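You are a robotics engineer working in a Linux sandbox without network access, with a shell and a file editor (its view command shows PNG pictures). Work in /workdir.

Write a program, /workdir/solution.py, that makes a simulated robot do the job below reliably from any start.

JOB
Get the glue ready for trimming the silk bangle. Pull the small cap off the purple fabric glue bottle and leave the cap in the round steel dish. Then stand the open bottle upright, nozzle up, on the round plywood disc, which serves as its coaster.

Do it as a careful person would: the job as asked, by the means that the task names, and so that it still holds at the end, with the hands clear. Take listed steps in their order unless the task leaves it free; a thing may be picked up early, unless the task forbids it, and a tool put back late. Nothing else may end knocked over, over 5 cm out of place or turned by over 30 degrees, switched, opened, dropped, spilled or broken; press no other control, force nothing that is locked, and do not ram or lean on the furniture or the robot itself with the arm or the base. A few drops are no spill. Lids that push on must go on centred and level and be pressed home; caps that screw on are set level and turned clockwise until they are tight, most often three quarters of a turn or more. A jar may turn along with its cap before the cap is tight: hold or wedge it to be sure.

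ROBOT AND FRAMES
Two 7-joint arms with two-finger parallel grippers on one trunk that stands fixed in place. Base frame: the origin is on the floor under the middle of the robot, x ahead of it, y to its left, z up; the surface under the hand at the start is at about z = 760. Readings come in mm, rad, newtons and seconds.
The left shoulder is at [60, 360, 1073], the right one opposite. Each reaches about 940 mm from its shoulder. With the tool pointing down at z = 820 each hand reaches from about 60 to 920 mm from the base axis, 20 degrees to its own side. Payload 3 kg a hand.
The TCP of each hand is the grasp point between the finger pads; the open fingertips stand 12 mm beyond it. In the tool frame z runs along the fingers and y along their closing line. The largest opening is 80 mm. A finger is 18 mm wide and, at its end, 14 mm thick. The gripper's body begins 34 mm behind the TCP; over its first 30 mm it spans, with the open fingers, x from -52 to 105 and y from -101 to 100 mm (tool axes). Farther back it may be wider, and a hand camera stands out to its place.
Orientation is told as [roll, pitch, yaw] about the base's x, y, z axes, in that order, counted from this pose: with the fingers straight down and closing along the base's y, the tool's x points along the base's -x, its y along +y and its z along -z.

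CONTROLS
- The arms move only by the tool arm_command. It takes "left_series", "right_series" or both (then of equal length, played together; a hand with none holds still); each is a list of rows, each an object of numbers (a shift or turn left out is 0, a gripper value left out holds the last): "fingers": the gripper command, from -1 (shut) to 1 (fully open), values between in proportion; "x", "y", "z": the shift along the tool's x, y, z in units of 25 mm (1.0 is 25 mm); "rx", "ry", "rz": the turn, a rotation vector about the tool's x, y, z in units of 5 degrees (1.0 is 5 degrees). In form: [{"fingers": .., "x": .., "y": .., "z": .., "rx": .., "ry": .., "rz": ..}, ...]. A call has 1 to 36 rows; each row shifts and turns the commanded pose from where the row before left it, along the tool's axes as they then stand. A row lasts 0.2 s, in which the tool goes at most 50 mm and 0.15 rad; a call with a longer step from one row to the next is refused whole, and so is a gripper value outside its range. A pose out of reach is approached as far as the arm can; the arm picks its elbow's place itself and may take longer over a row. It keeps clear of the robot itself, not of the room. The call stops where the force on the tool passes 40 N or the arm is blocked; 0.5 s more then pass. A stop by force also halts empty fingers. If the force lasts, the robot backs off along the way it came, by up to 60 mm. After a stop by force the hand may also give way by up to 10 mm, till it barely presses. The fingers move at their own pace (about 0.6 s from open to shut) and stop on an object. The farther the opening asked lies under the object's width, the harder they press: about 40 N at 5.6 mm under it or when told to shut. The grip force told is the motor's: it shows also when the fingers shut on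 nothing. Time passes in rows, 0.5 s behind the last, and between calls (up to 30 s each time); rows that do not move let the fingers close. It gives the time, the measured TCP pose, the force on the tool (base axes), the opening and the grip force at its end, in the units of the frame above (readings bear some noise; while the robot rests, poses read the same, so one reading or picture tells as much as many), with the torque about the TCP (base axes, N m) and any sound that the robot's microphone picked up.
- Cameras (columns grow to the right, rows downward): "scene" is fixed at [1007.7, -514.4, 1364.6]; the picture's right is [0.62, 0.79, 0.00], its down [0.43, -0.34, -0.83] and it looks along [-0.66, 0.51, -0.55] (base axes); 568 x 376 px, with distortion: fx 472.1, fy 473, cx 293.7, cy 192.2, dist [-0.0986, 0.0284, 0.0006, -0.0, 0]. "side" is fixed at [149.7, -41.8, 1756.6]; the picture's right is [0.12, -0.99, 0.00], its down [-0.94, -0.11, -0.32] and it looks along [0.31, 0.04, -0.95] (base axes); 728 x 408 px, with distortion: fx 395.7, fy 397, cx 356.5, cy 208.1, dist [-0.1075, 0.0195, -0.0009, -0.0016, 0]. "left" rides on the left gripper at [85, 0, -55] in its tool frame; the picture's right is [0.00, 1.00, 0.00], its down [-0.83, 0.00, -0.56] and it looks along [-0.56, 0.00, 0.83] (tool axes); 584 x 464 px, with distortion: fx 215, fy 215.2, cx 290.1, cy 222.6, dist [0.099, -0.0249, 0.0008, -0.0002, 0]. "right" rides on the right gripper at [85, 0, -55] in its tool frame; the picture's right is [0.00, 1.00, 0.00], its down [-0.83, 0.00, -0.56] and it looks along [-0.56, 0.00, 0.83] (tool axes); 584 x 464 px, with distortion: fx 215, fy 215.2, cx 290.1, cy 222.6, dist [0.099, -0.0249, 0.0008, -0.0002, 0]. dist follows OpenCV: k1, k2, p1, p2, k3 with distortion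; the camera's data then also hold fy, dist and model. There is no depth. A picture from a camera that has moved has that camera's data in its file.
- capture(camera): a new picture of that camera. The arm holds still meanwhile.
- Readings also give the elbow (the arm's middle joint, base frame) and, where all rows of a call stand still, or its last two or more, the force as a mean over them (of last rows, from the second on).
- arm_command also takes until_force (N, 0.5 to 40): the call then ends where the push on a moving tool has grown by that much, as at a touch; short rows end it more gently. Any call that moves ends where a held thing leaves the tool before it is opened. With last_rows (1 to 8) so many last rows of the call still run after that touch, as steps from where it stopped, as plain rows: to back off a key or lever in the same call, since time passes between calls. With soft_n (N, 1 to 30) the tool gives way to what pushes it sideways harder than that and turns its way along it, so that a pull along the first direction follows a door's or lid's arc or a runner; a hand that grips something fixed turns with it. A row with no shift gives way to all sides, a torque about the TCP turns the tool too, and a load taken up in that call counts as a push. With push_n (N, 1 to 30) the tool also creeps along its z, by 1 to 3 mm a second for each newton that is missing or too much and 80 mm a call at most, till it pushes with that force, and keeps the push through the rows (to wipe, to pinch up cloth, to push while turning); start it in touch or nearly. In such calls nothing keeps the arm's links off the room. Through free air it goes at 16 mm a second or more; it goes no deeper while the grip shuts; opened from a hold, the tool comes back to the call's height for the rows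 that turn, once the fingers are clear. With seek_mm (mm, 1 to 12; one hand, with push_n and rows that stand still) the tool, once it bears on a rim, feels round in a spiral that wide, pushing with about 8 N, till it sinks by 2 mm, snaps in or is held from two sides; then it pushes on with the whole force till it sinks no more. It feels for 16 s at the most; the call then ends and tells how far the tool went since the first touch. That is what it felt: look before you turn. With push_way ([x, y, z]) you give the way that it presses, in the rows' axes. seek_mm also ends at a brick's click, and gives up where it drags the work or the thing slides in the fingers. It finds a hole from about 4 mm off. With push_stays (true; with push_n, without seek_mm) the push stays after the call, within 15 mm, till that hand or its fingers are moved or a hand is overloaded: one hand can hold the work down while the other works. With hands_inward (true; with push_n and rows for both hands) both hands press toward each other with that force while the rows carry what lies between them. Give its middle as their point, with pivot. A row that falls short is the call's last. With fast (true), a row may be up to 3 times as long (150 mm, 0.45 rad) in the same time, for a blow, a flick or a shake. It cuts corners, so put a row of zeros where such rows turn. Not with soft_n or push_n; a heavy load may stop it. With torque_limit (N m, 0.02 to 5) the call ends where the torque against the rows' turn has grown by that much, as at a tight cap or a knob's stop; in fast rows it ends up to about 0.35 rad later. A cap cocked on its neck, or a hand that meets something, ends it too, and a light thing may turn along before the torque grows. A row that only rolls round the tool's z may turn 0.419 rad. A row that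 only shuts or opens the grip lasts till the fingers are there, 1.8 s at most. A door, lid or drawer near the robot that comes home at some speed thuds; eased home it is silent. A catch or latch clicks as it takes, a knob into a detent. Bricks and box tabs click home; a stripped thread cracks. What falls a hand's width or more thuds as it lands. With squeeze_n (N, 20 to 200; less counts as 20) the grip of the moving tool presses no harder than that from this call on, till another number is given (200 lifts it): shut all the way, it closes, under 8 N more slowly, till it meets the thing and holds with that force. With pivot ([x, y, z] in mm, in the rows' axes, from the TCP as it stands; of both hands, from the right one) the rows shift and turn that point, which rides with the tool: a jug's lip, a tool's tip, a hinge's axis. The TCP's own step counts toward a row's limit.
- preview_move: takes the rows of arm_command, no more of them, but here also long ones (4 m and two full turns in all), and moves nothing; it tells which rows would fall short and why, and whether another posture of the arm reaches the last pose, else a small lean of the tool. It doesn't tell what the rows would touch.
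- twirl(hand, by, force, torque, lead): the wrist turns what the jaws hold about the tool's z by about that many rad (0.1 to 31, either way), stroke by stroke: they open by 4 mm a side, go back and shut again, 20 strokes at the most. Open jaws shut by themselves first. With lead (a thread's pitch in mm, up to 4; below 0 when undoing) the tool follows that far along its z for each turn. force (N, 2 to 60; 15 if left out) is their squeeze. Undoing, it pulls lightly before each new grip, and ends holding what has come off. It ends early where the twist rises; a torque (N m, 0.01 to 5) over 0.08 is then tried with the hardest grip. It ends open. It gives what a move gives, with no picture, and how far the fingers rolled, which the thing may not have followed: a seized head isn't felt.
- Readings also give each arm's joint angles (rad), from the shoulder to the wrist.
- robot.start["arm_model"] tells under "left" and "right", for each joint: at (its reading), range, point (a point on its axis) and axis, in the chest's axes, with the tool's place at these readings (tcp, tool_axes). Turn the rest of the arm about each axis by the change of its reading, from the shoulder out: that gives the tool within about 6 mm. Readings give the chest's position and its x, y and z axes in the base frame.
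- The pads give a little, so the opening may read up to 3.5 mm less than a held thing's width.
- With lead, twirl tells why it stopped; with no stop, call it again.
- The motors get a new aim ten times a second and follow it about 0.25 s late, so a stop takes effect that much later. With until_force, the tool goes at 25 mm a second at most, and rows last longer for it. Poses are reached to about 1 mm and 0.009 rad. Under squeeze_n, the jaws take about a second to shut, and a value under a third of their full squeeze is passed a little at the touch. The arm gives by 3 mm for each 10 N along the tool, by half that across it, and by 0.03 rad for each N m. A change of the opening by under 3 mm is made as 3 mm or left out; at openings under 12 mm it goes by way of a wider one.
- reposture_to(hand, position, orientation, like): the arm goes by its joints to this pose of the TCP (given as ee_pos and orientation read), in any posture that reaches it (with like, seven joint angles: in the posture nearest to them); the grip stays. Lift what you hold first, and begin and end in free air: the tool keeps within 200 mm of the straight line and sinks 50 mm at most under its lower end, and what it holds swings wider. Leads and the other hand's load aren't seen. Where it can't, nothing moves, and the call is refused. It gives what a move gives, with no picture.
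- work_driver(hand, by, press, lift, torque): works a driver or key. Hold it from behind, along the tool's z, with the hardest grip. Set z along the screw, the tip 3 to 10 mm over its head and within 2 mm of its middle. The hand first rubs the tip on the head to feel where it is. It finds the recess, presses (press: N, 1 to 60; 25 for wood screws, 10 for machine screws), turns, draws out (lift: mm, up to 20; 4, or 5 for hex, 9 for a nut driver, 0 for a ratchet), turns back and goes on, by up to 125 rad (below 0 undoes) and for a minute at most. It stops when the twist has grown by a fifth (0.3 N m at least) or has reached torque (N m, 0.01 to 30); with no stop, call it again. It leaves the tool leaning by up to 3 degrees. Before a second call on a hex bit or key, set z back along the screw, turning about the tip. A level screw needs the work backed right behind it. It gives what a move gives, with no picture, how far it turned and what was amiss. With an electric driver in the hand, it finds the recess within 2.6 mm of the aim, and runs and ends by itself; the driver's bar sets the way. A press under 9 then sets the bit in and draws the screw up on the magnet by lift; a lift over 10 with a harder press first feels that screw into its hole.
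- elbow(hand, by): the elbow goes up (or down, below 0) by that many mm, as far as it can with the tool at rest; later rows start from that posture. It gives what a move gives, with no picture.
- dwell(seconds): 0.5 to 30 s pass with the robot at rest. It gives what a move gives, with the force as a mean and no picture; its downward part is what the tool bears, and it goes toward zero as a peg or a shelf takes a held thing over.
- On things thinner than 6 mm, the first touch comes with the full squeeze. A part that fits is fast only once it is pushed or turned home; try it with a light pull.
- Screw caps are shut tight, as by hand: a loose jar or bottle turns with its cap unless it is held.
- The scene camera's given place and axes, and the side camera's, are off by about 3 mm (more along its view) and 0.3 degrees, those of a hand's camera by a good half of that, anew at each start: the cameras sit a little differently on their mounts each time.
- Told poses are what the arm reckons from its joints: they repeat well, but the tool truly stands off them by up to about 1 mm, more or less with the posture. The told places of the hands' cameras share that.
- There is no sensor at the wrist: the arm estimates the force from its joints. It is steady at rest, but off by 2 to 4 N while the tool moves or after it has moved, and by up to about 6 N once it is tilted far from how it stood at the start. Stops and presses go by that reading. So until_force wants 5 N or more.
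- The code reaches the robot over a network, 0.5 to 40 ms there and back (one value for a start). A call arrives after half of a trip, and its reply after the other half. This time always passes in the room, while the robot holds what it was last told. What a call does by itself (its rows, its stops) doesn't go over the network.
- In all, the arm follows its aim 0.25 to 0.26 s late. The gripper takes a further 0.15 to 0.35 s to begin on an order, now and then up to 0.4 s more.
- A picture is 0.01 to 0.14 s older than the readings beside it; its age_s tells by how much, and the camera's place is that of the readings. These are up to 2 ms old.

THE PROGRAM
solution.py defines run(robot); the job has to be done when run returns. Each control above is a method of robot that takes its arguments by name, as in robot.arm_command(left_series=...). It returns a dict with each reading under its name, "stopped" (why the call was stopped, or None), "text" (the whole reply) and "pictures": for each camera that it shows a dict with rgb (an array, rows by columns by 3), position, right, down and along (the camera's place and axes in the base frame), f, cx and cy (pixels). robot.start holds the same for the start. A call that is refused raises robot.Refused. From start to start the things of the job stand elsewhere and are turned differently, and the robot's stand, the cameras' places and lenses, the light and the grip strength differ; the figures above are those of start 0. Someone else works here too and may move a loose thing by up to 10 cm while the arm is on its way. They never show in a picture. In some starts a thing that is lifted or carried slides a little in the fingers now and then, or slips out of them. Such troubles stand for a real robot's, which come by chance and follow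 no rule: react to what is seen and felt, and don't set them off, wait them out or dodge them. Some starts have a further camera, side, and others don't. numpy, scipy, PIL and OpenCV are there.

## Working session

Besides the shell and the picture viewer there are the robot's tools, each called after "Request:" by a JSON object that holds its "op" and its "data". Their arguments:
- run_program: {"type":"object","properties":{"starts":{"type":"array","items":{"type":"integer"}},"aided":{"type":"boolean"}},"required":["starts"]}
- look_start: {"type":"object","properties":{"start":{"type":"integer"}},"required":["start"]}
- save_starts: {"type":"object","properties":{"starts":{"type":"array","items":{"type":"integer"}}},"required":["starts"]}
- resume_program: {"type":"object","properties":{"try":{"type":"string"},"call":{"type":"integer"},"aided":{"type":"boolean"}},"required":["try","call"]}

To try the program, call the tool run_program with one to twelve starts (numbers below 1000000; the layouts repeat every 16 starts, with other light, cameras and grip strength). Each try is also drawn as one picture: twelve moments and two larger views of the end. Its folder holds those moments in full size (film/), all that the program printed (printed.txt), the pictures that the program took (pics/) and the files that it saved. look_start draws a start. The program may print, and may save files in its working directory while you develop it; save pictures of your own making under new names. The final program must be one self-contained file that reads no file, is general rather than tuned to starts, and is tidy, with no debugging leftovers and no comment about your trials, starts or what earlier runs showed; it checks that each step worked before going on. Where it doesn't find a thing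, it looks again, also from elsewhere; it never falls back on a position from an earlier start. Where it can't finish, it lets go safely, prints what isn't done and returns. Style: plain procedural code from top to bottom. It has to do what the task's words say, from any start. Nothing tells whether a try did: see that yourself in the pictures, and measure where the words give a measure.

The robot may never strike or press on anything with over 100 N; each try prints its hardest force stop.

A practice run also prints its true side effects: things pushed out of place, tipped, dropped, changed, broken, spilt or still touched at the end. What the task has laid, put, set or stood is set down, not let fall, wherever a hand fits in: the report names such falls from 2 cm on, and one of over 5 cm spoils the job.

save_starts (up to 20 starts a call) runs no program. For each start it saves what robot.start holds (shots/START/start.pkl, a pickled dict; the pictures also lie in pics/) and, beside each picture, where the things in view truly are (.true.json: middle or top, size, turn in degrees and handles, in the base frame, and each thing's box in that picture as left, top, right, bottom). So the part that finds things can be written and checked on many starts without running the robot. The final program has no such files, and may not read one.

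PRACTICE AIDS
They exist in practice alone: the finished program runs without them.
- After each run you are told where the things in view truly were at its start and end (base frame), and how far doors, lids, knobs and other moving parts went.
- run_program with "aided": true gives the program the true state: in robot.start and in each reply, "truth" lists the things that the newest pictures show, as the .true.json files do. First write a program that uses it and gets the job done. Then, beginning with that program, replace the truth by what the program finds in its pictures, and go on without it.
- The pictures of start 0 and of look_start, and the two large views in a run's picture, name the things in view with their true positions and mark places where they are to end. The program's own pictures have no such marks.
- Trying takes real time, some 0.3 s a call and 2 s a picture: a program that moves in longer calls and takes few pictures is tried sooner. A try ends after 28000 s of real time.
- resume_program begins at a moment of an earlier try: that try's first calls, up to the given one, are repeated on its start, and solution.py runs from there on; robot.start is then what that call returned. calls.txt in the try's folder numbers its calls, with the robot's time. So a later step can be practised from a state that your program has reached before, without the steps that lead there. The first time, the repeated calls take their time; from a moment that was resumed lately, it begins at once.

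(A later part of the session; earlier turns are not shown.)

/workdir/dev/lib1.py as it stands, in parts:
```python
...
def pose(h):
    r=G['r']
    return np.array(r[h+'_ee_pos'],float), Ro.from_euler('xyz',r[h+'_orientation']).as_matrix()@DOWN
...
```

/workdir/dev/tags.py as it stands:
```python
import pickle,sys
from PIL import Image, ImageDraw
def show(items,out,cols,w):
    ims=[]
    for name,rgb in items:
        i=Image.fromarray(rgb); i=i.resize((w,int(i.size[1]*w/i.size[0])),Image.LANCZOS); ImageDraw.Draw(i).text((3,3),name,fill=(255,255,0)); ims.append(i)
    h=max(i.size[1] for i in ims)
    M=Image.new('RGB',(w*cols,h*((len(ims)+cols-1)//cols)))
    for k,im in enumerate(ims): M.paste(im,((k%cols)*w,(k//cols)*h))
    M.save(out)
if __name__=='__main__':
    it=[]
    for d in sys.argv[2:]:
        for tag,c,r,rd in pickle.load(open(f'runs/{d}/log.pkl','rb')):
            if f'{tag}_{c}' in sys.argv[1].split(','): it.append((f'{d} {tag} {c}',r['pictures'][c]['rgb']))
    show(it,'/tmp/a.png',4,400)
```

View /tmp/a.png

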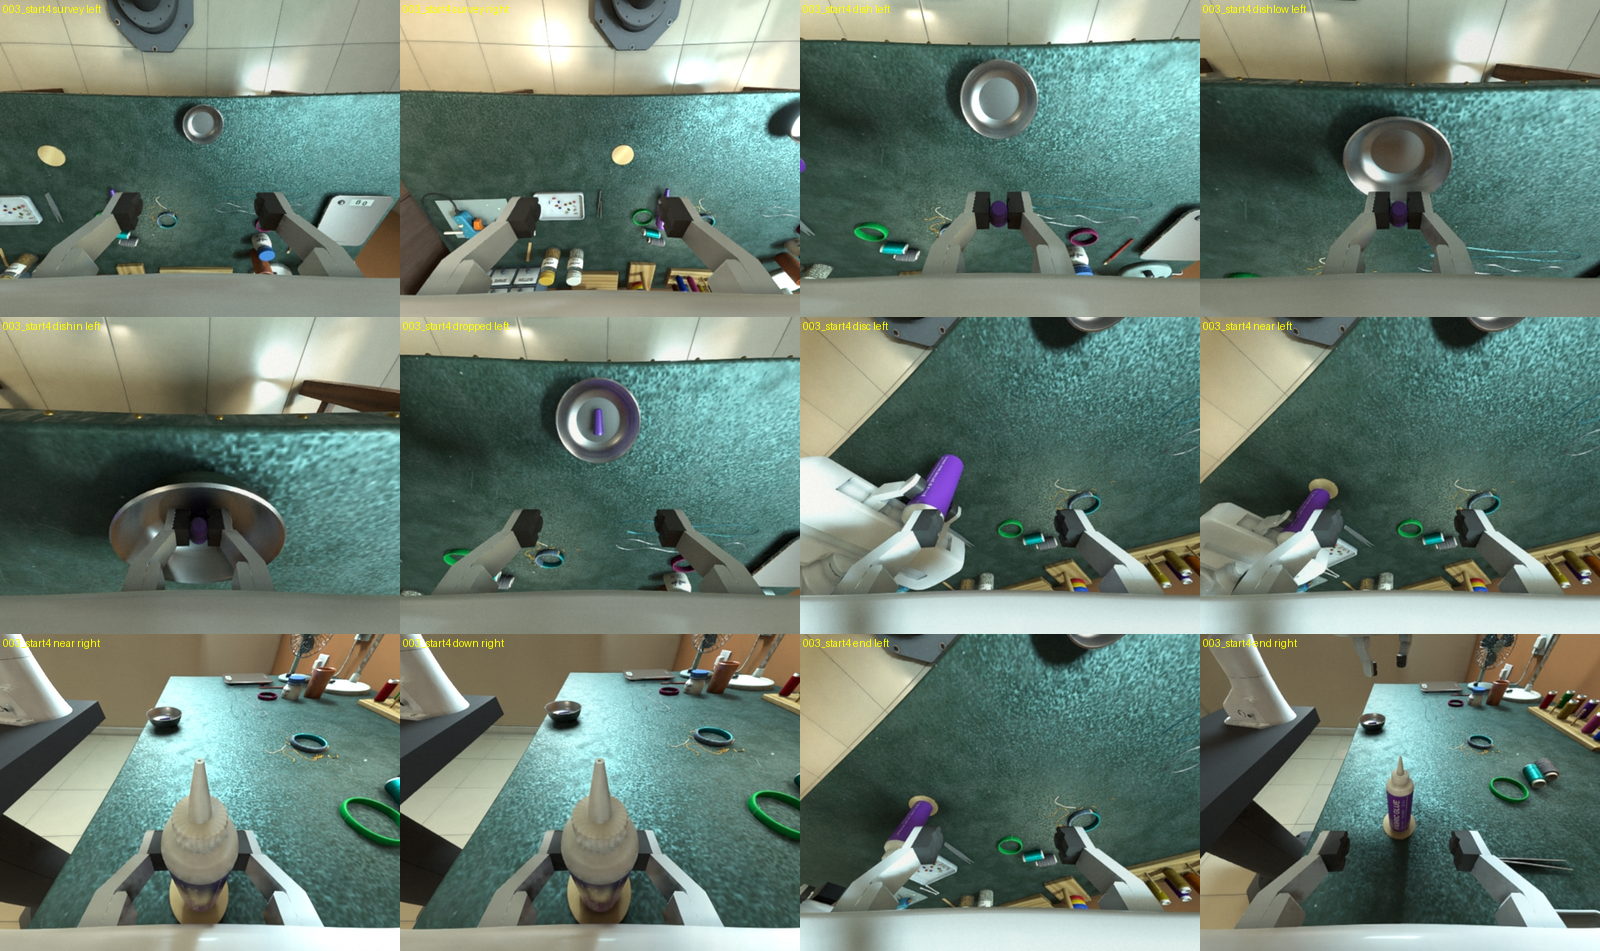

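Request:
{"op": "save_starts", "data": {"starts": [16,17,18,19,20,21,22,23,24,25,26,27,28,29,30,31,32,33,34,35]}}

```text
shots/16: start.pkl, pics/000_scene.true.json, pics/000_right.true.json, pics/000_left.true.json, pics/000_side.true.json
shots/17: start.pkl, pics/000_scene.true.json, pics/000_right.true.json, pics/000_left.true.json, pics/000_side.true.json
shots/18: start.pkl, pics/000_scene.true.json, pics/000_right.true.json, pics/000_left.true.json, pics/000_side.true.json
shots/19: start.pkl, pics/000_scene.true.json, pics/000_right.true.json, pics/000_left.true.json, pics/000_side.true.json
shots/20: start.pkl, pics/000_scene.true.json, pics/000_right.true.json, pics/000_left.true.json, pics/000_side.true.json
shots/21: start.pkl, pics/000_scene.true.json, pics/000_right.true.json, pics/000_left.true.json, pics/000_side.true.json
shots/22: start.pkl, pics/000_scene.true.json, pics/000_right.true.json, pics/000_left.true.json, pics/000_side.true.json
shots/23: start.pkl, pics/000_scene.true.json, pics/000_right.true.json, pics/000_left.true.json, pics/000_side.true.json
shots/24: start.pkl, pics/000_scene.true.json, pics/000_right.true.json, pics/000_left.true.json, pics/000_side.true.json
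shots/25: start.pkl, pics/000_scene.true.json, pics/000_right.true.json, pics/000_left.true.json, pics/000_side.true.json
shots/26: start.pkl, pics/000_scene.true.json, pics/000_right.true.json, pics/000_left.true.json, pics/000_side.true.json
shots/27: start.pkl, pics/000_scene.true.json, pics/000_right.true.json, pics/000_left.true.json, pics/000_side.true.json
shots/28: start.pkl, pics/000_scene.true.json, pics/000_right.true.json, pics/000_left.true.json, pics/000_side.true.json
shots/29: start.pkl, pics/000_scene.true.json, pics/000_right.true.json, pics/000_left.true.json, pics/000_side.true.json
shots/30: start.pkl, pics/000_scene.true.json, pics/000_right.true.json, pics/000_left.true.json, pics/000_side.true.json
shots/31: start.pkl, pics/000_scene.true.json, pics/000_right.true.json, pics/000_left.true.json, pics/000_side.true.json
shots/32: start.pkl, pics/000_scene.true.json, pics/000_right.true.json, pics/000_left.true.json, pics/000_side.true.json
shots/33: start.pkl, pics/000_scene.true.json, pics/000_right.true.json, pics/000_left.true.json, pics/000_side.true.json
shots/34: start.pkl, pics/000_scene.true.json, pics/000_right.true.json, pics/000_left.true.json, pics/000_side.true.json
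shots/35: start.pkl, pics/000_scene.true.json, pics/000_right.true.json, pics/000_left.true.json, pics/000_side.true.json
```

```bash
cd /workdir; cat > dev/data.py <<'EOF'
import pickle,json,glob,os,numpy as np
np.set_printoptions(precision=2,suppress=True,linewidth=200)
def start(i):
    s=pickle.load(open(f'/workdir/shots/{i}/start.pkl','rb')); T={};seen={}
    for c in s['pictures']:
        seen[c]={t['name']:t for t in json.load(open(f'/workdir/shots/{i}/pics/000_{c}.true.json'))['things']}
        T.update(seen[c])
    return s,T,seen
def starts(): return sorted(int(d) for d in os.listdir('/workdir/shots'))
B,C,D,K='fabric glue bottle','glue cap','steel dish','plywood pendant disc'
def project(pic,P):
    d=np.asarray(P,float)-pic['position']; z=d@pic['along']; x=d@pic['right']/z; y=d@pic['down']/z
    k1,k2,p1,p2,k3=pic.get('dist',[0]*5); r=x*x+y*y; g=1+r*(k1+r*(k2+r*k3))
    return np.stack([pic['f']*(x*g+2*p1*x*y+p2*(r+2*x*x))+pic['cx'],pic.get('fy',pic['f'])*(y*g+p1*(r+2*y*y)+2*p2*x*y)+pic['cy']],-1)
EOF
cat > /tmp/c.py <<'EOF'
import sys; sys.path.insert(0,'/workdir/dev')
from data import *
import cv2
R={k:[] for k in ('table','label','cap','disc','dishwall','dishfloor','white')}
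for i in starts():
    s,T,seen=start(i)
    if 'side' not in s['pictures']: print('no side',i)
    print(i,T[B]['centre'][:2],T[B]['yaw'],end='; ')
    for c,p in s['pictures'].items():
        im=p['rgb'].astype(float)+6
        def col(P):
            uv=project(p,P).round().astype(int); ok=(uv[:,0]>=0)&(uv[:,1]>=0)&(uv[:,0]<im.shape[1])&(uv[:,1]<im.shape[0])
            if ok.mean()<.7: return None
            v=im[uv[ok,1],uv[ok,0]]; return np.median(np.c_[np.log(v[:,0]/v[:,1]),np.log(v[:,2]/v[:,1]),v.max(1)],0)
        rs=np.random.RandomState(0)
        b=np.array(T[B]['centre']);k=np.array(T[K]['centre']);d=np.array(T[D]['centre']);th=rs.rand(200)*7
        for n,t,P in (('label',B,b+np.c_[rs.uniform(-10,60,200),rs.uniform(-8,8,200),np.zeros(200)]),('cap',B,b+np.c_[rs.uniform(-72,-55,200),rs.uniform(-6,-2,200),np.zeros(200)]),('white',B,b+np.c_[rs.uniform(-44,-34,200),rs.uniform(-6,2,200),np.zeros(200)]),('disc',K,k+np.c_[rs.uniform(-18,18,(200,2)),np.zeros(200)]),('dishwall',D,d+np.c_[40*np.cos(th),40*np.sin(th),15+0*th]),('dishfloor',D,d+np.c_[15*np.cos(th),15*np.sin(th),0*th]),('table',K,k+np.c_[45*np.cos(th),45*np.sin(th),0*th])):
            if t in seen[c]:
                v=col(P)
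                if v is not None: R[n].append(v)
print()
for n,v in R.items():
    v=np.array(v); print(n,len(v),'u',np.percentile(v[:,0],[2,10,50,90,98]),'v',np.percentile(v[:,1],[2,10,50,90,98]),'I',np.percentile(v[:,2],[2,50,98]))
EOF
python3 /tmp/c.py
```

```text
0 [682.0, 53.0] 94.0; 1 [682.0, 53.0] 94.0; 2 [682.0, 53.0] 94.0; 3 [682.0, 3.0] 94.0; 4 [732.0, 3.0] 94.0; 5 [632.0, 53.0] 94.0; 6 [732.0, 53.0] 94.0; 7 [632.0, 103.0] 94.0; 8 [682.0, 103.0] 94.0; 9 [682.0, 3.0] 94.0; 10 [632.0, 53.0] 94.0; 11 [682.0, 103.0] 94.0; 12 [682.0, 103.0] 94.0; 13 [732.0, 53.0] 94.0; 14 [682.0, 103.0] 94.0; 15 [632.0, 53.0] 94.0; 16 [682.0, 53.0] 94.0; 17 [682.0, 53.0] 94.0; 18 [682.0, 53.0] 94.0; 19 [682.0, 3.0] 94.0; 20 [732.0, 3.0] 94.0; 21 [632.0, 53.0] 94.0; 22 [732.0, 53.0] 94.0; 23 [632.0, 103.0] 94.0; 24 [682.0, 103.0] 94.0; 25 [682.0, 3.0] 94.0; 26 [632.0, 53.0] 94.0; 27 [682.0, 103.0] 94.0; 28 [682.0, 103.0] 94.0; 29 [732.0, 53.0] 94.0; 30 [682.0, 103.0] 94.0; 31 [632.0, 53.0] 94.0; 32 [682.0, 53.0] 94.0; 33 [682.0, 53.0] 94.0; 34 [682.0, 53.0] 94.0; 35 [682.0, 3.0] 94.0; 
table 114 u [-0.43 -0.39 -0.32 -0.23 -0.18] v [-0.2  -0.18 -0.11 -0.04  0.01] I [ 59.13  87.   189.87]
label 144 u [0.12 0.2  0.31 0.48 0.53] v [0.21 0.39 0.54 0.68 0.73] I [ 61.16 222.5  260.14]
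cap 143 u [-0.27  0.01  0.28  0.4   0.46] v [0.   0.41 0.7  0.87 0.92] I [ 55. 155. 261.]
disc 121 u [-0.    0.    0.06  0.13  0.18] v [-0.44 -0.4  -0.32 -0.21 -0.05] I [152.8 210.  261. ]
dishwall 107 u [-0.19 -0.11 -0.06  0.    0.04] v [-0.12 -0.09 -0.05  0.    0.02] I [ 68.5  101.   151.16]
dishfloor 111 u [-0.26 -0.15 -0.02  0.05  0.11] v [-0.17 -0.14 -0.02  0.01  0.03] I [ 75.4 181.  261. ]
white 143 u [-0.09 -0.05 -0.01  0.03  0.14] v [-0.15 -0.1  -0.01  0.02  0.4 ] I [101.88 239.5  261.  ]
```

```bash
cd /workdir; cat > /tmp/c.py <<'EOF'
import sys; sys.path.insert(0,'/workdir/dev')
from data import *
from tags import show
import cv2
def maps(rgb):
    im=cv2.GaussianBlur(rgb.astype(np.float32),(0,0),0.7)+8
    u=np.log(im[...,0]/im[...,1]); v=np.log(im[...,2]/im[...,1])
    pur=np.clip((np.minimum(u+0.12,v-0.05)-0.05)/0.15,0,1)
    g=np.clip(-u/0.45+0.1,0,1)
    return (np.dstack([pur,g,pur])*255).astype(np.uint8)
it=[]
for d,want in (('003_start1',['pre150_right','cap120_left','cap60_right','near_right']),('003_start3',['survey_left','dish_left','dropped_left','near_left']),('003_start5',['off_left','dishlow_left','near_right','end_right'])):
    row=[]
    for tag,c,r,rd in pickle.load(open(f'/workdir/runs/{d}/log.pkl','rb')):
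        if f'{tag}_{c}' in want: row.append((d+tag+c,r['pictures'][c]['rgb']))
    it+=row+[(n,maps(i)) for n,i in row]
show(it,'/tmp/a.png',8,250)
EOF
python3 /tmp/c.py
```

```text
(no output)
```

View /tmp/a.png

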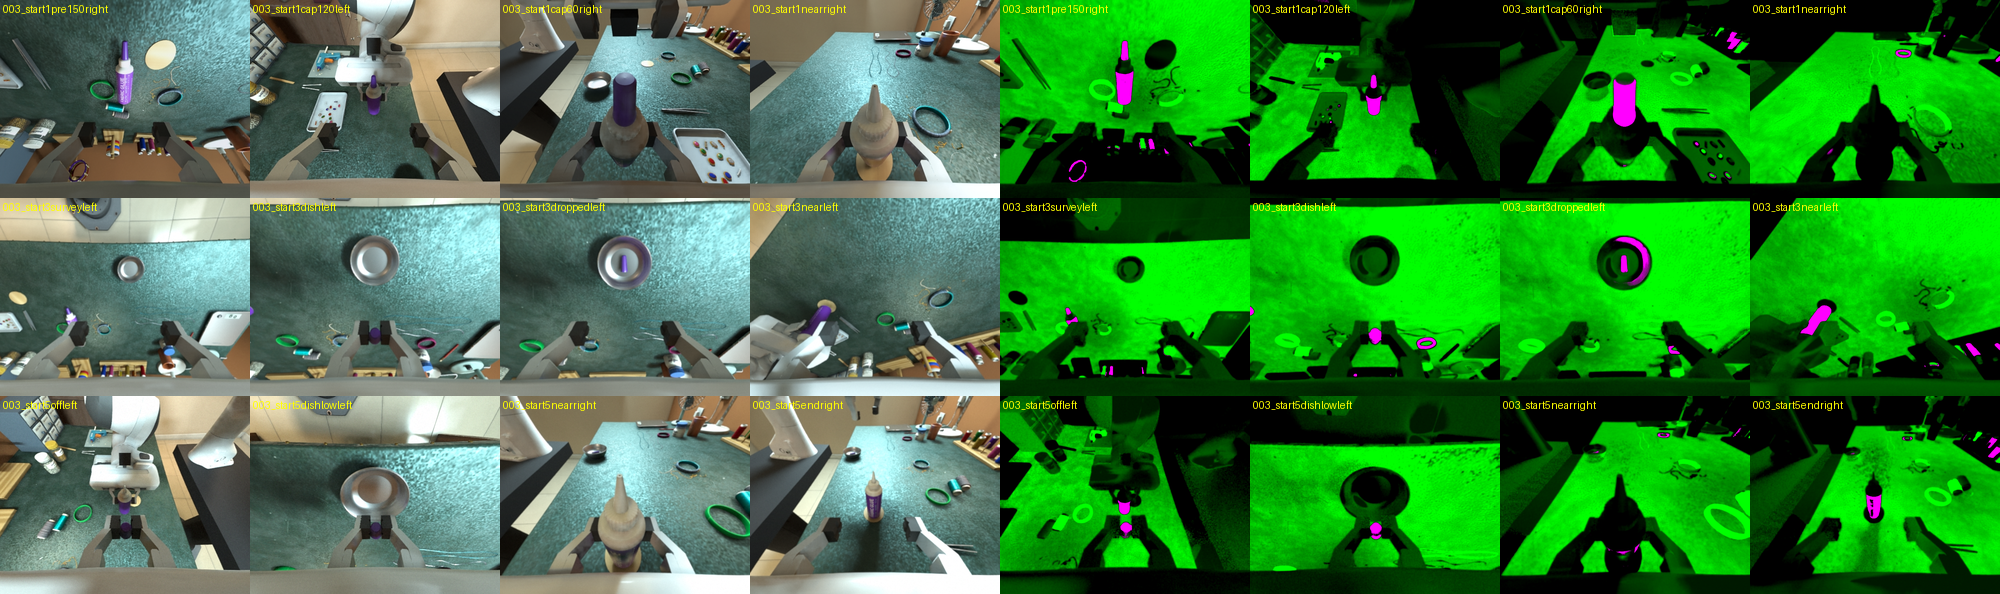

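```bash
cd /workdir; cat > dev/per0.py <<'EOF'
import cv2, numpy as np
from scipy.optimize import minimize
PURPLE, WHITE = 1, 2
UP=np.array([0,0,1.])
def unit(v): return v/np.linalg.norm(v)
def ramp(v,lo,hi): return np.clip((v-lo)/(hi-lo),0,1)
def make_view(picture):
    rgb = cv2.GaussianBlur(picture["rgb"].astype(np.float32), (0, 0), 0.7) + 8
    red = np.log(rgb[..., 0] / rgb[..., 1]); blue = np.log(rgb[..., 2] / rgb[..., 1])
    view=dict(picture,red=red,blue=blue)
    view['purple']=ramp(np.minimum(np.minimum(red+0.12,blue-0.05),blue-red+0.25),0.05,0.2)
    view['green']=ramp(-red,0.08,0.24)
    return view
def project(view,P):
    d=np.asarray(P,float)-view['position']; z=np.maximum(d@view['along'],1); x=np.clip(d@view['right']/z,-1.5,1.5); y=np.clip(d@view['down']/z,-1.5,1.5)
    k1,k2,p1,p2,k3=view.get('dist',[0]*5); r=x*x+y*y; g=1+r*(k1+r*(k2+r*k3))
    return np.stack([view['f']*(x*g+2*p1*x*y+p2*(r+2*x*x))+view['cx'],view.get('fy',view['f'])*(y*g+p1*(r+2*y*y)+2*p2*x*y)+view['cy']],-1)
ANG=np.linspace(0,2*np.pi,24,endpoint=False)
def outlines(view,shape,base,axis):
    u=unit(np.cross(axis,view['position']-base)); v=np.cross(axis,u)
    ring=np.outer(np.cos(ANG),u)+np.outer(np.sin(ANG),v)
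    S=np.array(shape,float)
    pts=base+S[:,[0,2],None,None]*axis+S[:,[1,3],None,None]*ring
    uv=project(view,pts).reshape(len(S),-1,2)
    eye=(view['position']-base)@axis
    order=np.argsort(-np.maximum(S[:,0]-eye,eye-S[:,2]))
    return [(uv[i],int(S[i,4])) for i in order]
if __name__=='__main__':
    import sys,pickle; sys.path.insert(0,'/workdir/dev')
    from tags import show
    shape=[(0,19,3,19,2),(3,19,90,19,1),(90,19,96,19,2),(96,19,105,12,2),(105,12,121,12,2),(121,7,151,4.5,1)]
    it=[]
    for d,want in (('003_start5',['pre70_right','lifted_right','cap120_left','near_right']),('003_start4',['pre70_right','off_right','cap120_left','end_right'])):
        for tag,c,r,rd in pickle.load(open(f'/workdir/runs/{d}/log.pkl','rb')):
            if f'{tag}_{c}' not in want: continue
            T={t['name']:t for t in r['truth']}; b=T['fabric glue bottle']
            ax=np.array([-np.cos(np.radians(4)),-np.sin(np.radians(4)),0]) if b['tilt']>45 else UP
            v=make_view(r['pictures'][c]); sh=shape if tag not in('near','off','end') else shape[:-1]+[(121,5.5,146,2,2)]
            ol=outlines(v,sh,np.array(b['centre'])-73*ax,ax)
            allp=np.vstack([o for o,_ in ol]); cen=(allp.min(0)+allp.max(0))/2; half=(allp.max(0)-allp.min(0)).max()*0.56; k=450/2/half
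            A=np.array([[k*1.0,0,150-k*cen[0]],[0,k,225-k*cen[1]]])
            im=cv2.warpAffine(v['rgb'],A,(300,450),flags=cv2.INTER_CUBIC)
            for o,_ in ol: cv2.polylines(im,[cv2.convexHull((o@A[:,:2].T+A[:,2]).round().astype(np.int32))],True,(255,60,0),1)
            it.append((tag,im))
    show(it,'/tmp/a.png',4,300)
EOF
python3 dev/per0.py
```

```text
(no output)
```

View /tmp/a.png

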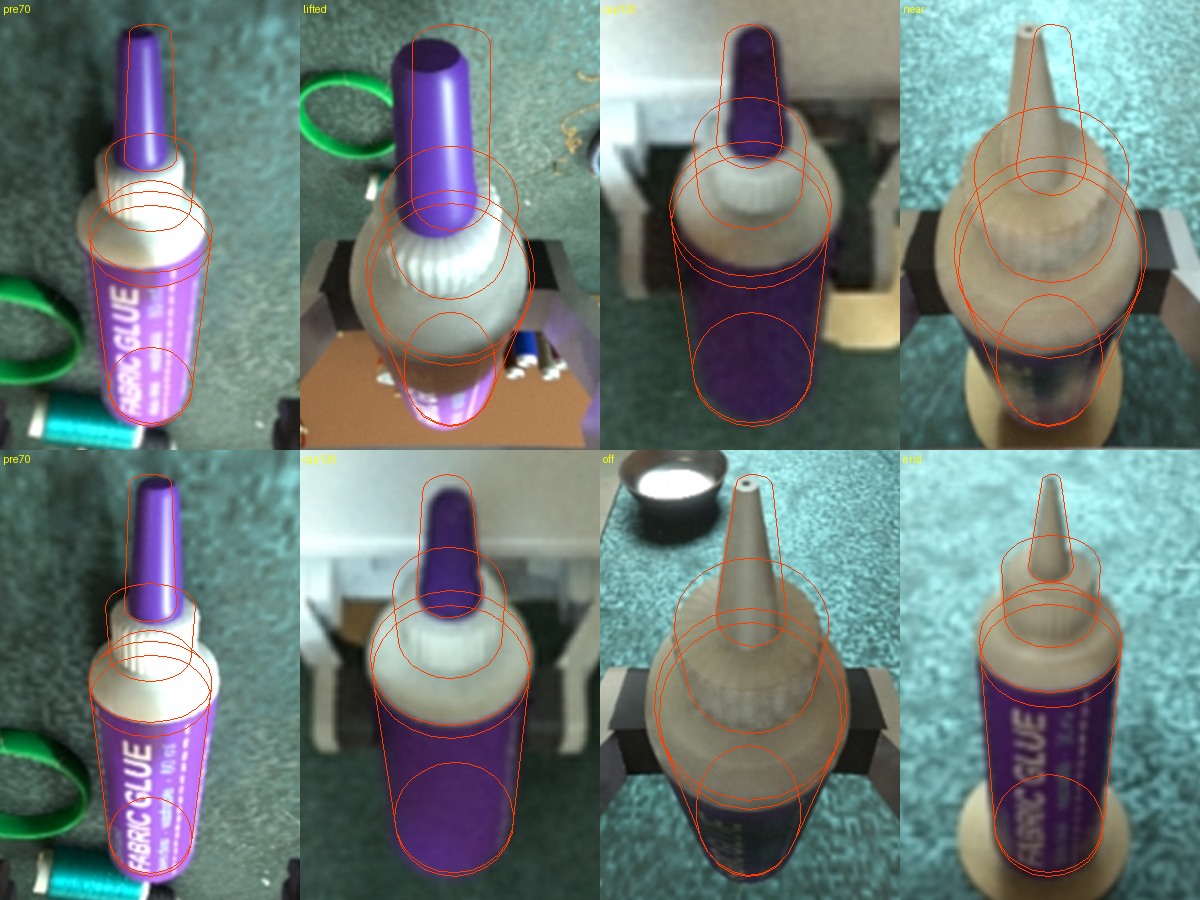

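```bash
cd /workdir; cat > dev/p1_head.py <<'EOF'
"""Uncap the fabric glue, leave the cap in the steel dish and stand the bottle on the plywood disc.

The right hand picks the bottle up and holds it upright. The left hand pulls the cap off, sets it
into the dish and then watches while the right hand stands the bottle on the disc.
Lengths are in mm, in the base frame unless a comment says otherwise.
"""
import cv2
import numpy as np
from scipy.optimize import minimize
from scipy.spatial.transform import Rotation

UP = np.array([0.0, 0.0, 1.0])
TABLE = 760.0
WORK_AREA = (260.0, 880.0, -560.0, 560.0)  # x from, x to, y from, y to

# The bottle and its cap, as stacks of cones: (from, radius, to, radius, colour) along the axis.
PURPLE, WHITE = 1, 2
BOTTLE_RADIUS, CAP_MIDDLE = 19.0, 136.0
BODY = [(0, 19, 1.5, 19, WHITE), (1.5, 19, 90, 19, PURPLE), (90, 19, 98, 19, WHITE),
        (98, 19, 102.5, 17, WHITE), (102.5, 17, 106, 11.5, WHITE), (106, 12, 119, 12, WHITE)]
CAPPED_BOTTLE = np.array(BODY + [(119, 12, 121, 8, WHITE), (121, 7, 151, 4.3, PURPLE)])
OPEN_BOTTLE = np.array(BODY + [(119, 12, 121, 8, WHITE), (121, 5.5, 146, 1.6, WHITE)])
LOOSE_CAP = np.array([(-15, 7, 15, 4.3, PURPLE)])
CAP_RADIUS = 6.0

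# The round things: radius and height of the upper edge, and the range of log(blue / red) inside.
DISH = {"name": "steel dish", "radius": 47.5, "top": TABLE + 31, "tint": (-0.22, 0.3)}
DISC = {"name": "plywood disc", "radius": 30.0, "top": TABLE + 3, "tint": (-0.75, -0.1)}
DISH_FLOOR = TABLE + 5

EOF
cat > dev/p2_see.py <<'EOF'

# ---------------------------------------------------------------- geometry

def unit(vector):
    return vector / np.linalg.norm(vector)


def turn(axis, degrees):
    return Rotation.from_euler(axis, degrees, degrees=True).as_matrix()


def heading(degrees):
    return turn("z", degrees)[:, 0]


def bearing(vector):
    return np.degrees(np.arctan2(vector[1], vector[0]))


def angle(first, second):
    return np.degrees(np.arccos(np.clip(unit(first) @ unit(second), -1, 1)))


def at_height(point, z):
    return np.array([point[0], point[1], z])


def apart(first, second):
    """Distance between two points as seen from above."""
    return np.hypot(first[0] - second[0], first[1] - second[1])


def in_work_area(point):
    return WORK_AREA[0] < point[0] < WORK_AREA[1] and WORK_AREA[2] < point[1] < WORK_AREA[3]


# ---------------------------------------------------------------- pictures

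def ramp(values, low, high):
    return np.clip((values - low) / (high - low), 0, 1)


def make_view(picture):
    """A picture with its camera's data and with maps of the colours that matter."""
    rgb = cv2.GaussianBlur(picture["rgb"].astype(np.float32), (0, 0), 0.7) + 8
    red = np.log(rgb[..., 0] / rgb[..., 1])
    blue = np.log(rgb[..., 2] / rgb[..., 1])
    purple = ramp(np.minimum(np.minimum(red + 0.12, blue - 0.05), blue - red + 0.25), 0.05, 0.2)
    green = ramp(-red, 0.08, 0.24)
    # What each pixel says for a purple or a white part lying on it. Grey may be a finger in front.
    evidence = {}
    for colour, votes in ((PURPLE, 1.25 * purple - 0.75 * green - 0.25),
                          (WHITE, 0.5 - 1.0 * (purple + green))):
        votes = votes - 0.6 * cv2.GaussianBlur(votes, (0, 0), 6)
        evidence[colour] = cv2.resize(votes, None, fx=2, fy=2)
    view = {key: np.asarray(picture[key], float) for key in ("position", "right", "down", "along")}
    view["lens"] = np.array([[picture["f"], 0, picture["cx"]],
                             [0, picture.get("fy", picture["f"]), picture["cy"]], [0, 0, 1]])
    view["dist"] = np.asarray(picture.get("dist", np.zeros(5)), float)
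    view.update(red=red, tint=blue - red, purple=purple, green=green, evidence=evidence)
    return view


def project(view, points):
    offset = points - view["position"]
    depth = np.maximum(offset @ view["along"], 1.0)
    x = np.clip(offset @ view["right"] / depth, -1.5, 1.5)
    y = np.clip(offset @ view["down"] / depth, -1.5, 1.5)
    k1, k2, p1, p2, k3 = view["dist"]
    r2 = x * x + y * y
    gain = 1 + r2 * (k1 + r2 * (k2 + r2 * k3))
    bent = np.stack([x * gain + 2 * p1 * x * y + p2 * (r2 + 2 * x * x),
                     y * gain + 2 * p2 * x * y + p1 * (r2 + 2 * y * y)], axis=-1)
    return bent * np.diag(view["lens"])[:2] + view["lens"][:2, 2]


def unproject(view, pixel, z):
    """The point at height z that a pixel shows, or None if its ray doesn't go down to it."""
    x, y = cv2.undistortPoints(np.array([[pixel]], float), view["lens"], view["dist"])[0, 0]
    ray = view["along"] + x * view["right"] + y * view["down"]
    if ray[2] > -0.1 or view["position"][2] < z:
        return None
    return view["position"] + ray * (z - view["position"][2]) / ray[2]


def sample(view, name, points):
    """A colour map's values at a two-dimensional array of points; 0 outside the picture."""
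    return cv2.remap(view[name], project(view, points).astype(np.float32), None, cv2.INTER_LINEAR)


def pixel_size(view, point):
    return np.linalg.norm(point - view["position"]) / view["lens"][0, 0]


# ---------------------------------------------------------------- finding the dish and the disc

def fit_rim(view, thing, centre):
    """Fit a round thing's edge against the green table: its centre and the share of edge seen."""
    angles = np.linspace(0, 2 * np.pi, 60, endpoint=False)
    spokes = np.stack([np.cos(angles), np.sin(angles), 0 * angles], axis=1)
    pixel = pixel_size(view, centre)
    tolerance = 1.2 + 0.6 * pixel
    for reach in (10.0, 6.0):
        radii = thing["radius"] + np.arange(-reach, reach + 0.1, 0.5)
        red = sample(view, "red", centre + spokes[:, None] * radii[:, None])
        red = cv2.GaussianBlur(red, (0, 0), max(1.0, pixel), sigmaY=0.5)
        fall = red[:, :-4] - red[:, 4:]
        edge = radii[2:-2][fall.argmax(axis=1)] - thing["radius"]
        clear = fall.max(axis=1) > 0.08 / max(1.0, pixel)
        shift = np.zeros(2)
        for width in np.geomspace(reach, tolerance, 8):
            weight = clear / (1 + ((edge - spokes[:, :2] @ shift) / width) ** 4)
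            weighted = spokes[:, :2].T * weight
            shift = np.linalg.solve(weighted @ spokes[:, :2] + 0.1 * np.eye(2), weighted @ edge)
        centre = centre + [shift[0], shift[1], 0]
    return centre, np.mean(clear & (abs(edge - spokes[:, :2] @ shift) < tolerance))


def round_sightings(view, thing):
    """Places where one view shows a round thing of the right size and tint, with their merit."""
    step = 3.0
    x, y = np.meshgrid(np.arange(*WORK_AREA[:2], step), np.arange(*WORK_AREA[2:], step))
    grid = np.stack([x, y, np.full_like(x, thing["top"])], axis=-1)
    green, tint = sample(view, "green", grid), sample(view, "tint", grid)
    inner = (1 - green) * ((tint > thing["tint"][0]) & (tint < thing["tint"][1]))
    offsets = np.arange(-20, 21) * step
    beyond = np.hypot(*np.meshgrid(offsets, offsets)) - thing["radius"]
    inside, around = beyond < -2, (beyond > 2) & (beyond < 9)
    score = (cv2.filter2D(inner, -1, inside / inside.sum())
             * cv2.filter2D(green, -1, around / around.sum()))
    sightings = []
    for _ in range(4):
        peak = np.unravel_index(score.argmax(), score.shape)
        if score[peak] < 0.3:
            break
        centre, share = fit_rim(view, thing, grid[peak])
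        if share > 0.55:
            sightings.append((share * score[peak], centre))
        score[np.hypot(x - x[peak], y - y[peak]) < thing["radius"]] = 0
    return sightings


def find_round(views, thing):
    """Centre of the dish's or the disc's top, by the views' joint vote; None if none shows it."""
    sightings = [(merit, centre, pixel_size(view, centre))
                 for view in views for merit, centre in round_sightings(view, thing)]
    best_vote, best = 0.35, None
    for _, centre, _ in sightings:
        group = [other for other in sightings if apart(other[1], centre) < 15]
        vote = sum(merit for merit, _, _ in group)
        if vote > best_vote:
            best_vote = vote
            best = np.average([other for _, other, _ in group], axis=0,
                              weights=[merit / pixel ** 2 for merit, _, pixel in group])
    return best


# ---------------------------------------------------------------- finding the bottle and the cap

def draw(view, shape, base, axis):
    """A shape's colours as the view would show them, at double size, with their window in it."""
    across = unit(np.cross(axis, view["position"] - base) + 1e-6)
    angles = np.linspace(0, 2 * np.pi, 20, endpoint=False)
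    ring = np.outer(np.cos(angles), across) + np.outer(np.sin(angles), np.cross(axis, across))
    points = base + shape[:, [0, 2], None, None] * axis + shape[:, [1, 3], None, None] * ring
    pixels = 2 * project(view, points).reshape(len(shape), -1, 2) + 0.5
    size = view["evidence"][PURPLE].shape[::-1]
    low = np.clip(pixels.min(axis=(0, 1)).astype(int) - 1, 0, np.subtract(size, 1))
    high = np.clip(pixels.max(axis=(0, 1)).astype(int) + 2, low + 1, size)
    canvas = np.zeros((high - low)[::-1], np.uint8)
    eye = (view["position"] - base) @ axis
    for part in np.argsort(-np.maximum(shape[:, 0] - eye, eye - shape[:, 2])):
        hull = cv2.convexHull(np.round((pixels[part] - low) * 16).astype(np.int32))
        cv2.fillConvexPoly(canvas, hull, int(shape[part, 4]), shift=4)
    return canvas, (slice(low[1], high[1]), slice(low[0], high[0]))


def support(views, shape, base, axis):
    """How much the views' colours speak for a shape in this pose."""
    total = 0.0
    for view in views:
        canvas, window = draw(view, shape, base, axis)
        for colour in (PURPLE, WHITE):
            total += view["evidence"][colour][window][canvas == colour].sum()
    return total


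def purple_share(view, shape, base, axis):
    """The share of a shape's purple parts that is purple in the view, less the share that is green."""
    canvas, window = draw(view, shape, base, axis)
    rows, columns = np.nonzero(canvas == PURPLE)
    if len(rows) < 80:
        return 0.0
    pixels = (rows + window[0].start) // 2, (columns + window[1].start) // 2
    return np.mean(view["purple"][pixels] - view["green"][pixels])


def fit_shape(views, shape, pose_of, steps, stiffness=0.0):
    """Vary pose_of's parameters about zero till the shape fits best: (support, base, axis)."""
    def cost(x):
        return np.sum(stiffness * x * x) - support(views, shape, *pose_of(x * steps))

    x = np.zeros(len(steps))
    for size in (1.0, -0.5):
        simplex = x + size * np.vstack([np.zeros(len(x)), np.eye(len(x))])
        x = minimize(cost, x, method="Nelder-Mead", options={
            "initial_simplex": simplex, "xatol": 0.02, "fatol": 5, "maxfev": 80 * len(x)}).x
    return (-cost(x), *pose_of(x * steps))


def fit_lying(views, shape, middle, offset):
    """Fit a shape lying level, whose point at offset along its axis is near middle."""
    def pose_at(yaw, x=0.0, y=0.0):
        return middle + [x, y, 0] - offset * heading(yaw), heading(yaw)

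    first = max(range(0, 360, 15), key=lambda yaw: support(views, shape, *pose_at(yaw)))
    fits = [fit_shape(views, shape, lambda p, yaw=yaw: pose_at(yaw + p[2], p[0], p[1]), [5, 5, 8])
            for yaw in (first, first + 180)]
    return max(fits, key=lambda fit: fit[0])


def fit_standing(views, shape, base):
    return fit_shape(views, shape, lambda p: (base + [p[0], p[1], 0], UP), [6, 6])


def purple_spots(views, z, least, most):
    """Places at height z of the purple patches whose area in mm^2 is within the limits."""
    spots = []
    for view in views:
        mask = cv2.morphologyEx((view["purple"] > 0.5).astype(np.uint8), cv2.MORPH_CLOSE,
                                np.ones((3, 3), np.uint8))
        count, _, stats, centroids = cv2.connectedComponentsWithStats(mask)
        for label in range(1, count):
            point = unproject(view, centroids[label], z)
            if point is None or not in_work_area(point) or stats[label, cv2.CC_STAT_AREA] < 12:
                continue
            scale = (point - view["position"]) @ view["along"] / view["lens"][0, 0]
            area = stats[label, cv2.CC_STAT_AREA] * scale ** 2
            if least < area < most and all(apart(point, other) > 8 for other in spots):
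                spots.append(point)
    return spots


def best_fit(views, shape, fits, least_share):
    """The best of the fits that some view clearly shows: (base, axis), or None."""
    for _, base, axis in sorted(fits, key=lambda fit: -fit[0]):
        if max(purple_share(view, shape, base, axis) for view in views) > least_share:
            return base, axis
    return None


def find_bottle(views, shape):
    """The bottle, lying or standing on the table: (middle of its bottom, way to its nozzle)."""
    label_middle = 46.0
    fits = [fit_lying(views, shape, spot, label_middle)
            for spot in purple_spots(views, TABLE + BOTTLE_RADIUS, 600, 9000)]
    fits += [fit_standing(views, shape, at_height(spot, TABLE + 1))
             for spot in purple_spots(views, TABLE + label_middle, 400, 9000)]
    return best_fit(views, shape, fits, 0.55)


def find_cap(views, floor):
    """The loose cap, lying on a floor of that height: (its middle, way to its tip)."""
    fits = [fit_lying(views, LOOSE_CAP, spot, 0.0)
            for spot in purple_spots(views, floor + CAP_RADIUS, 100, 650)]
    return best_fit(views, LOOSE_CAP, fits, 0.6)


def fit_held(views, shape, base, axis, tcp, tool):
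    """Fit the bottle between the pads of a hand, beginning at the pose that it last had there."""
    reach = (tcp - base) @ axis
    gripped, closing = base + reach * axis, tool[:, 1]
    across = unit(np.cross(axis, closing))

    def pose_of(p):
        way = unit(axis + np.radians(p[2]) * across + np.radians(p[4]) * closing)
        return gripped + p[0] * axis + p[1] * across + p[3] * closing - reach * way, way

    # The pads let it slide and swing between them, but not toward either of them.
    return fit_shape(views, shape, pose_of, np.array([5, 4, 5, 2, 1.5]),
                     stiffness=np.array([8, 8, 8, 30, 150]))[1:]

EOF
cat > /tmp/t1.py <<'EOF'
import sys,time; sys.path.insert(0,'/workdir/dev')
from data import start,starts,B,C,D,K
exec(open('/workdir/dev/p1_head.py').read()+open('/workdir/dev/p2_see.py').read())
np.set_printoptions(precision=1,suppress=True,linewidth=200)
for i in starts():
    s,T,seen=start(i); t=time.time()
    V={c:make_view(p) for c,p in s['pictures'].items()}
    out=f'{i:3d} '
    for th,n in ((DISH,D),(DISC,K)):
        c=find_round(V.values(),th); out+=f" | {'None' if c is None else round(apart(c,T[n]['centre']),1)}"
        for cam,v in V.items():
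            out+=' '+cam[:2]+('+' if n in seen[cam] else '-')+','.join(f"{m:.2f}"+('' if apart(p,T[n]['centre'])<12 else f'!{p[:2].astype(int)}') for m,p in round_sightings(v,th))
    b=find_bottle(list(V.values()),CAPPED_BOTTLE)
    out+=' | '+('None' if b is None else f"{b[0]+73*b[1]-T[B]['centre']} {bearing(-b[1]):.1f}")
    print(out,f'{time.time()-t:.0f}s')
EOF
python3 /tmp/t1.py
```

```text
  0  | 4.0 sc+0.60![446 294] ri+ le+0.80 si+0.37 | None sc+ ri+ le+ si+0.32 | [-3.6  1.3  0. ] 4.4 2s
  1  | 2.2 sc+0.43 ri+0.54 le+ si+0.73 | 1.8 sc+0.42 ri+0.65 le+0.50 si+0.96 | [-2.8 -0.8  0. ] 3.8 3s
  2  | 3.2 sc+0.48 ri+0.73 le+ si+0.84 | 0.5 sc+ ri+0.72 le+ si+0.86 | [-2.8  0.1  0. ] 4.1 2s
  3  | 2.4 sc+ ri+ le+0.92 si+ | 2.0 sc+ ri+0.90 le+0.47 si+0.60 | [-4.7  1.5  0. ] 3.8 2s
  4  | 1.6 sc+ ri+ le+0.75 si+ | 0.5 sc+0.41 ri+ le+0.49 si+0.94 | [-0.9  0.6  0. ] 3.6 1s
  5  | 8.9 sc+0.51 ri+ le+ si+0.86 | 4.4 sc+0.31,0.34![483 -83] ri+0.42![ 876 -327],0.52 le+0.24![792 523] si+0.96,0.33![ 878 -318] | [-1.5  2.6  0. ] 4.2 3s
  6  | 2.6 sc+0.48![535 162] ri+0.33 le+0.88 si+0.79 | 3.2 sc+ ri+ le+ si+0.55 | [-2.1 -1.8  0. ] 3.9 2s
  7  | 1.6 sc+0.60 ri+ le+ si+0.57 | 0.9 sc+0.39 ri+0.41![ 876 -277],0.30![ 881 -187] le+0.33,0.21![877 572] si+0.70 | [-1.3  0.9  0. ] 3.3 2s
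  8  | 2.7 sc+0.87 ri+ le+0.90 si+0.82 | 2.6 sc+0.41,0.33![389 250] ri+0.97 le+0.32![844 571] si+0.88 | [-5.  -2.2  0. ] 4.2 2s
  9  | 4.2 sc+0.35 ri+ le+0.36 si+0.45 | 4.5 sc+0.22 ri+0.81 le+ si+0.36![615 287] | [-3.1 -4.1  0. ] 4.5 2s
 10  | 1.9 sc+0.43 ri+ le+0.74 si+0.48 | 11.1 sc+0.75,0.22![792 548] ri+0.50![ 876 -324] le+0.56![ 878 -329],0.35![877 521] si+0.37 | [-5.5 -2.4  0. ] 3.3 3s
 11  | 3.3 sc+0.50 ri+0.73 le+0.50 si+0.78 | 3.0 sc+ ri+0.94 le+0.55 si+0.98,0.34![845 568] | [-1.8 -1.9  0. ] 4.4 2s
 12  | 2.4 sc+0.51 ri+ le+0.95 si+0.42 | 2.5 sc+0.96 ri+ le+0.69 si+0.59 | [-3.9  1.4  0. ] 4.5 1s
 13  | 1.3 sc+0.29 ri+0.63 le+ si+ | 1.5 sc+0.93 ri+0.75 le+ si+0.49 | [-3.   1.1  0. ] 4.6 1s
 14  | 1.4 sc+0.53 ri+ le+0.74,0.28![717  96] si+ | 2.1 sc+ ri+0.35 le+0.38 si+0.97 | [-5.2  0.   0. ] 3.7 2s
 15  | 1.2 sc+0.79 ri+ le+0.93 si+0.68 | 0.2 sc+0.51,0.32![ 712 -558] ri+0.51![ 881 -327] le+0.67,0.19![ 870 -322] si+0.70 | [-4.4  0.5  0. ] 4.4 2s
 16  | 5.1 sc+ ri+ le+0.88 si+0.43 | None sc+0.34![ 392 -295],0.29 ri+ le+ si+ | [-0.6 -1.2  0. ] 4.1 3s
 17  | None sc+ ri+ le+ si+ | 0.6 sc+ ri+0.42 le+0.48,0.23![844 518] si+ | [-6.8  0.8  0. ] 3.7 3s
 18  | 1.4 sc+ ri+0.83 le+0.94 si+0.77 | 0.7 sc+ ri+0.97 le+0.74 si+0.96 | [-2.3  0.7  0. ] 4.8 2s
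 19  | 1.4 sc+0.68 ri+ le+0.44 si+0.82 | 3.9 sc+ ri+ le+0.73 si+0.41 | [-2.7  0.3  0. ] 4.1 2s
 20  | 4.1 sc+ ri+ le+0.79 si+ | 0.7 sc+ ri+0.97 le+ si+0.62 | [-6.5 -3.   0. ] 4.1 2s
 21  | 3.3 sc+0.62 ri+ le+ si+0.75 | 2.9 sc+0.96,0.36![796 537] ri+0.56![ 879 -327] le+ si+0.87,0.33![487 346],0.26![794 521] | [-3.2 -0.5  0. ] 3.9 4s
 22  | 1.2 sc+0.36 ri+ le+0.92 si+0.87 | 3.5 sc+0.28,0.28 ri+0.93 le+ si+0.36 | [-1.4  0.8  0. ] 3.3 2s
 23  | 2.1 sc+0.55 ri+ le+0.43 si+0.86 | 3.5 sc+ ri+ le+ si+0.75 | [-0.1  0.1  0. ] 3.3 2s
 24  | 1.9 sc+0.53 ri+ le+0.78 si+0.93 | 1.6 sc+ ri+0.91 le+0.52 si+0.95 | [-4.2  0.3  0. ] 4.1 2s
 25  | 3.9 sc+0.86 ri+ le+0.77 si+0.81 | 0.8 sc+0.37,0.28 ri+0.99 le+ si+0.81 | [-0.6  1.2  0. ] 3.6 2s
 26  | 16.4 sc+0.77![479 303] ri+ le+ si+0.35 | 533.4 sc+0.60![ 348 -246] ri+0.55![ 877 -327] le+ si+0.58![ 883 -327],0.42,0.34![884 527] | [-1.9 -1.1  0. ] 3.5 3s
 27  | 0.4 sc+0.59 ri+0.53 le+0.29![724  89] si+0.65 | 2.0 sc+ ri+0.92 le+0.49 si+0.88 | [-3.5 -0.1  0. ] 4.5 2s
 28  | 4.0 sc+0.36 ri+ le+0.87 si+ | 5.9 sc+ ri+ le+0.57 si+0.74 | [-4.6  1.7  0. ] 4.0 2s
 29  | 6.9 sc+ ri+ le+0.36 si+ | None sc+0.30 ri+ le+ si+ | [-2.7 -1.3  0. ] 2.4 2s
 30  | 2.7 sc+0.66 ri+ le+0.49 si+0.66 | 0.3 sc+0.98 ri+0.99 le+0.63 si+0.86 | [-1.7  0.3  0. ] 3.6 2s
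 31  | 2.1 sc+0.61 ri+ le+0.84 si+ | 0.8 sc+ ri+0.93 le+0.96 si+0.66 | [-1.9  0.3  0. ] 4.2 2s
 32  | 4.3 sc+0.62 ri+ le+0.32 si+0.68 | 1.9 sc+0.28 ri+ le+ si+0.75 | [-8. -2.  0.] 4.4 2s
 33  | 2.0 sc+0.35 ri+ le+ si+0.75 | 1.2 sc+ ri+0.48 le+0.59 si+0.95 | [-2.9 -1.5  0. ] 3.9 2s
 34  | 1.7 sc+0.44 ri+0.51 le+0.62 si+0.69 | 3.2 sc+ ri+0.67 le+0.65 si+0.95 | [-1.   3.4  0. ] 4.0 2s
 35  | 3.2 sc+0.60 ri+ le+ si+0.39 | 1.1 sc+0.98,0.28![849 480] ri+0.66 le+0.36 si+0.72 | [-1.9  0.8  0. ] 4.1 2s
```

```bash
cd /workdir; cat > /tmp/t2.py <<'EOF'
import sys,time; sys.path.insert(0,'/workdir/dev')
from data import start,starts,B,C,D,K
from tags import show
exec(open('/workdir/dev/p1_head.py').read()+open('/workdir/dev/p2_see.py').read())
it=[];it2=[]
for i,cam,n in ((0,'scene',K),(0,'side',K),(17,'side',K),(17,'side',D),(17,'scene',D),(29,'side',K),(29,'side',D),(29,'left',D),(26,'right',(877,-327)),(26,'side',(883,-327)),(2,'left',D),(2,'scene',K)):
    s,T,seen=start(i); p=s['pictures'][cam]; v=make_view(p); v['rgb']=p['rgb']
    th=DISH if n==D else DISC
    c=at_height(T[n]['centre'] if n in T else n,th['top'])
    x,y=np.meshgrid(np.arange(-75,75.),np.arange(-75,75.)); g=c+np.stack([x,y,0*x],-1)
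    a=sample(v,'rgb',g); r=np.clip(sample(v,'red',g)*400+200,0,255).astype(np.uint8)
    cv2.circle(a,(75,75),int(th['radius']),(255,0,0))
    it.append((f'{i}{cam} {fit_rim(v,th,c)[1]:.2f}',a)); it2.append((f"{np.median(sample(v,'tint',g)[60:90,60:90]):.2f} {np.median(sample(v,'red',g)[60:90,60:90]):.2f}",np.dstack([r]*3)))
show(it[:6]+it2[:6]+it[6:]+it2[6:],'/tmp/a.png',6,180)
EOF
python3 /tmp/t2.py
```

```text
(no output)
```

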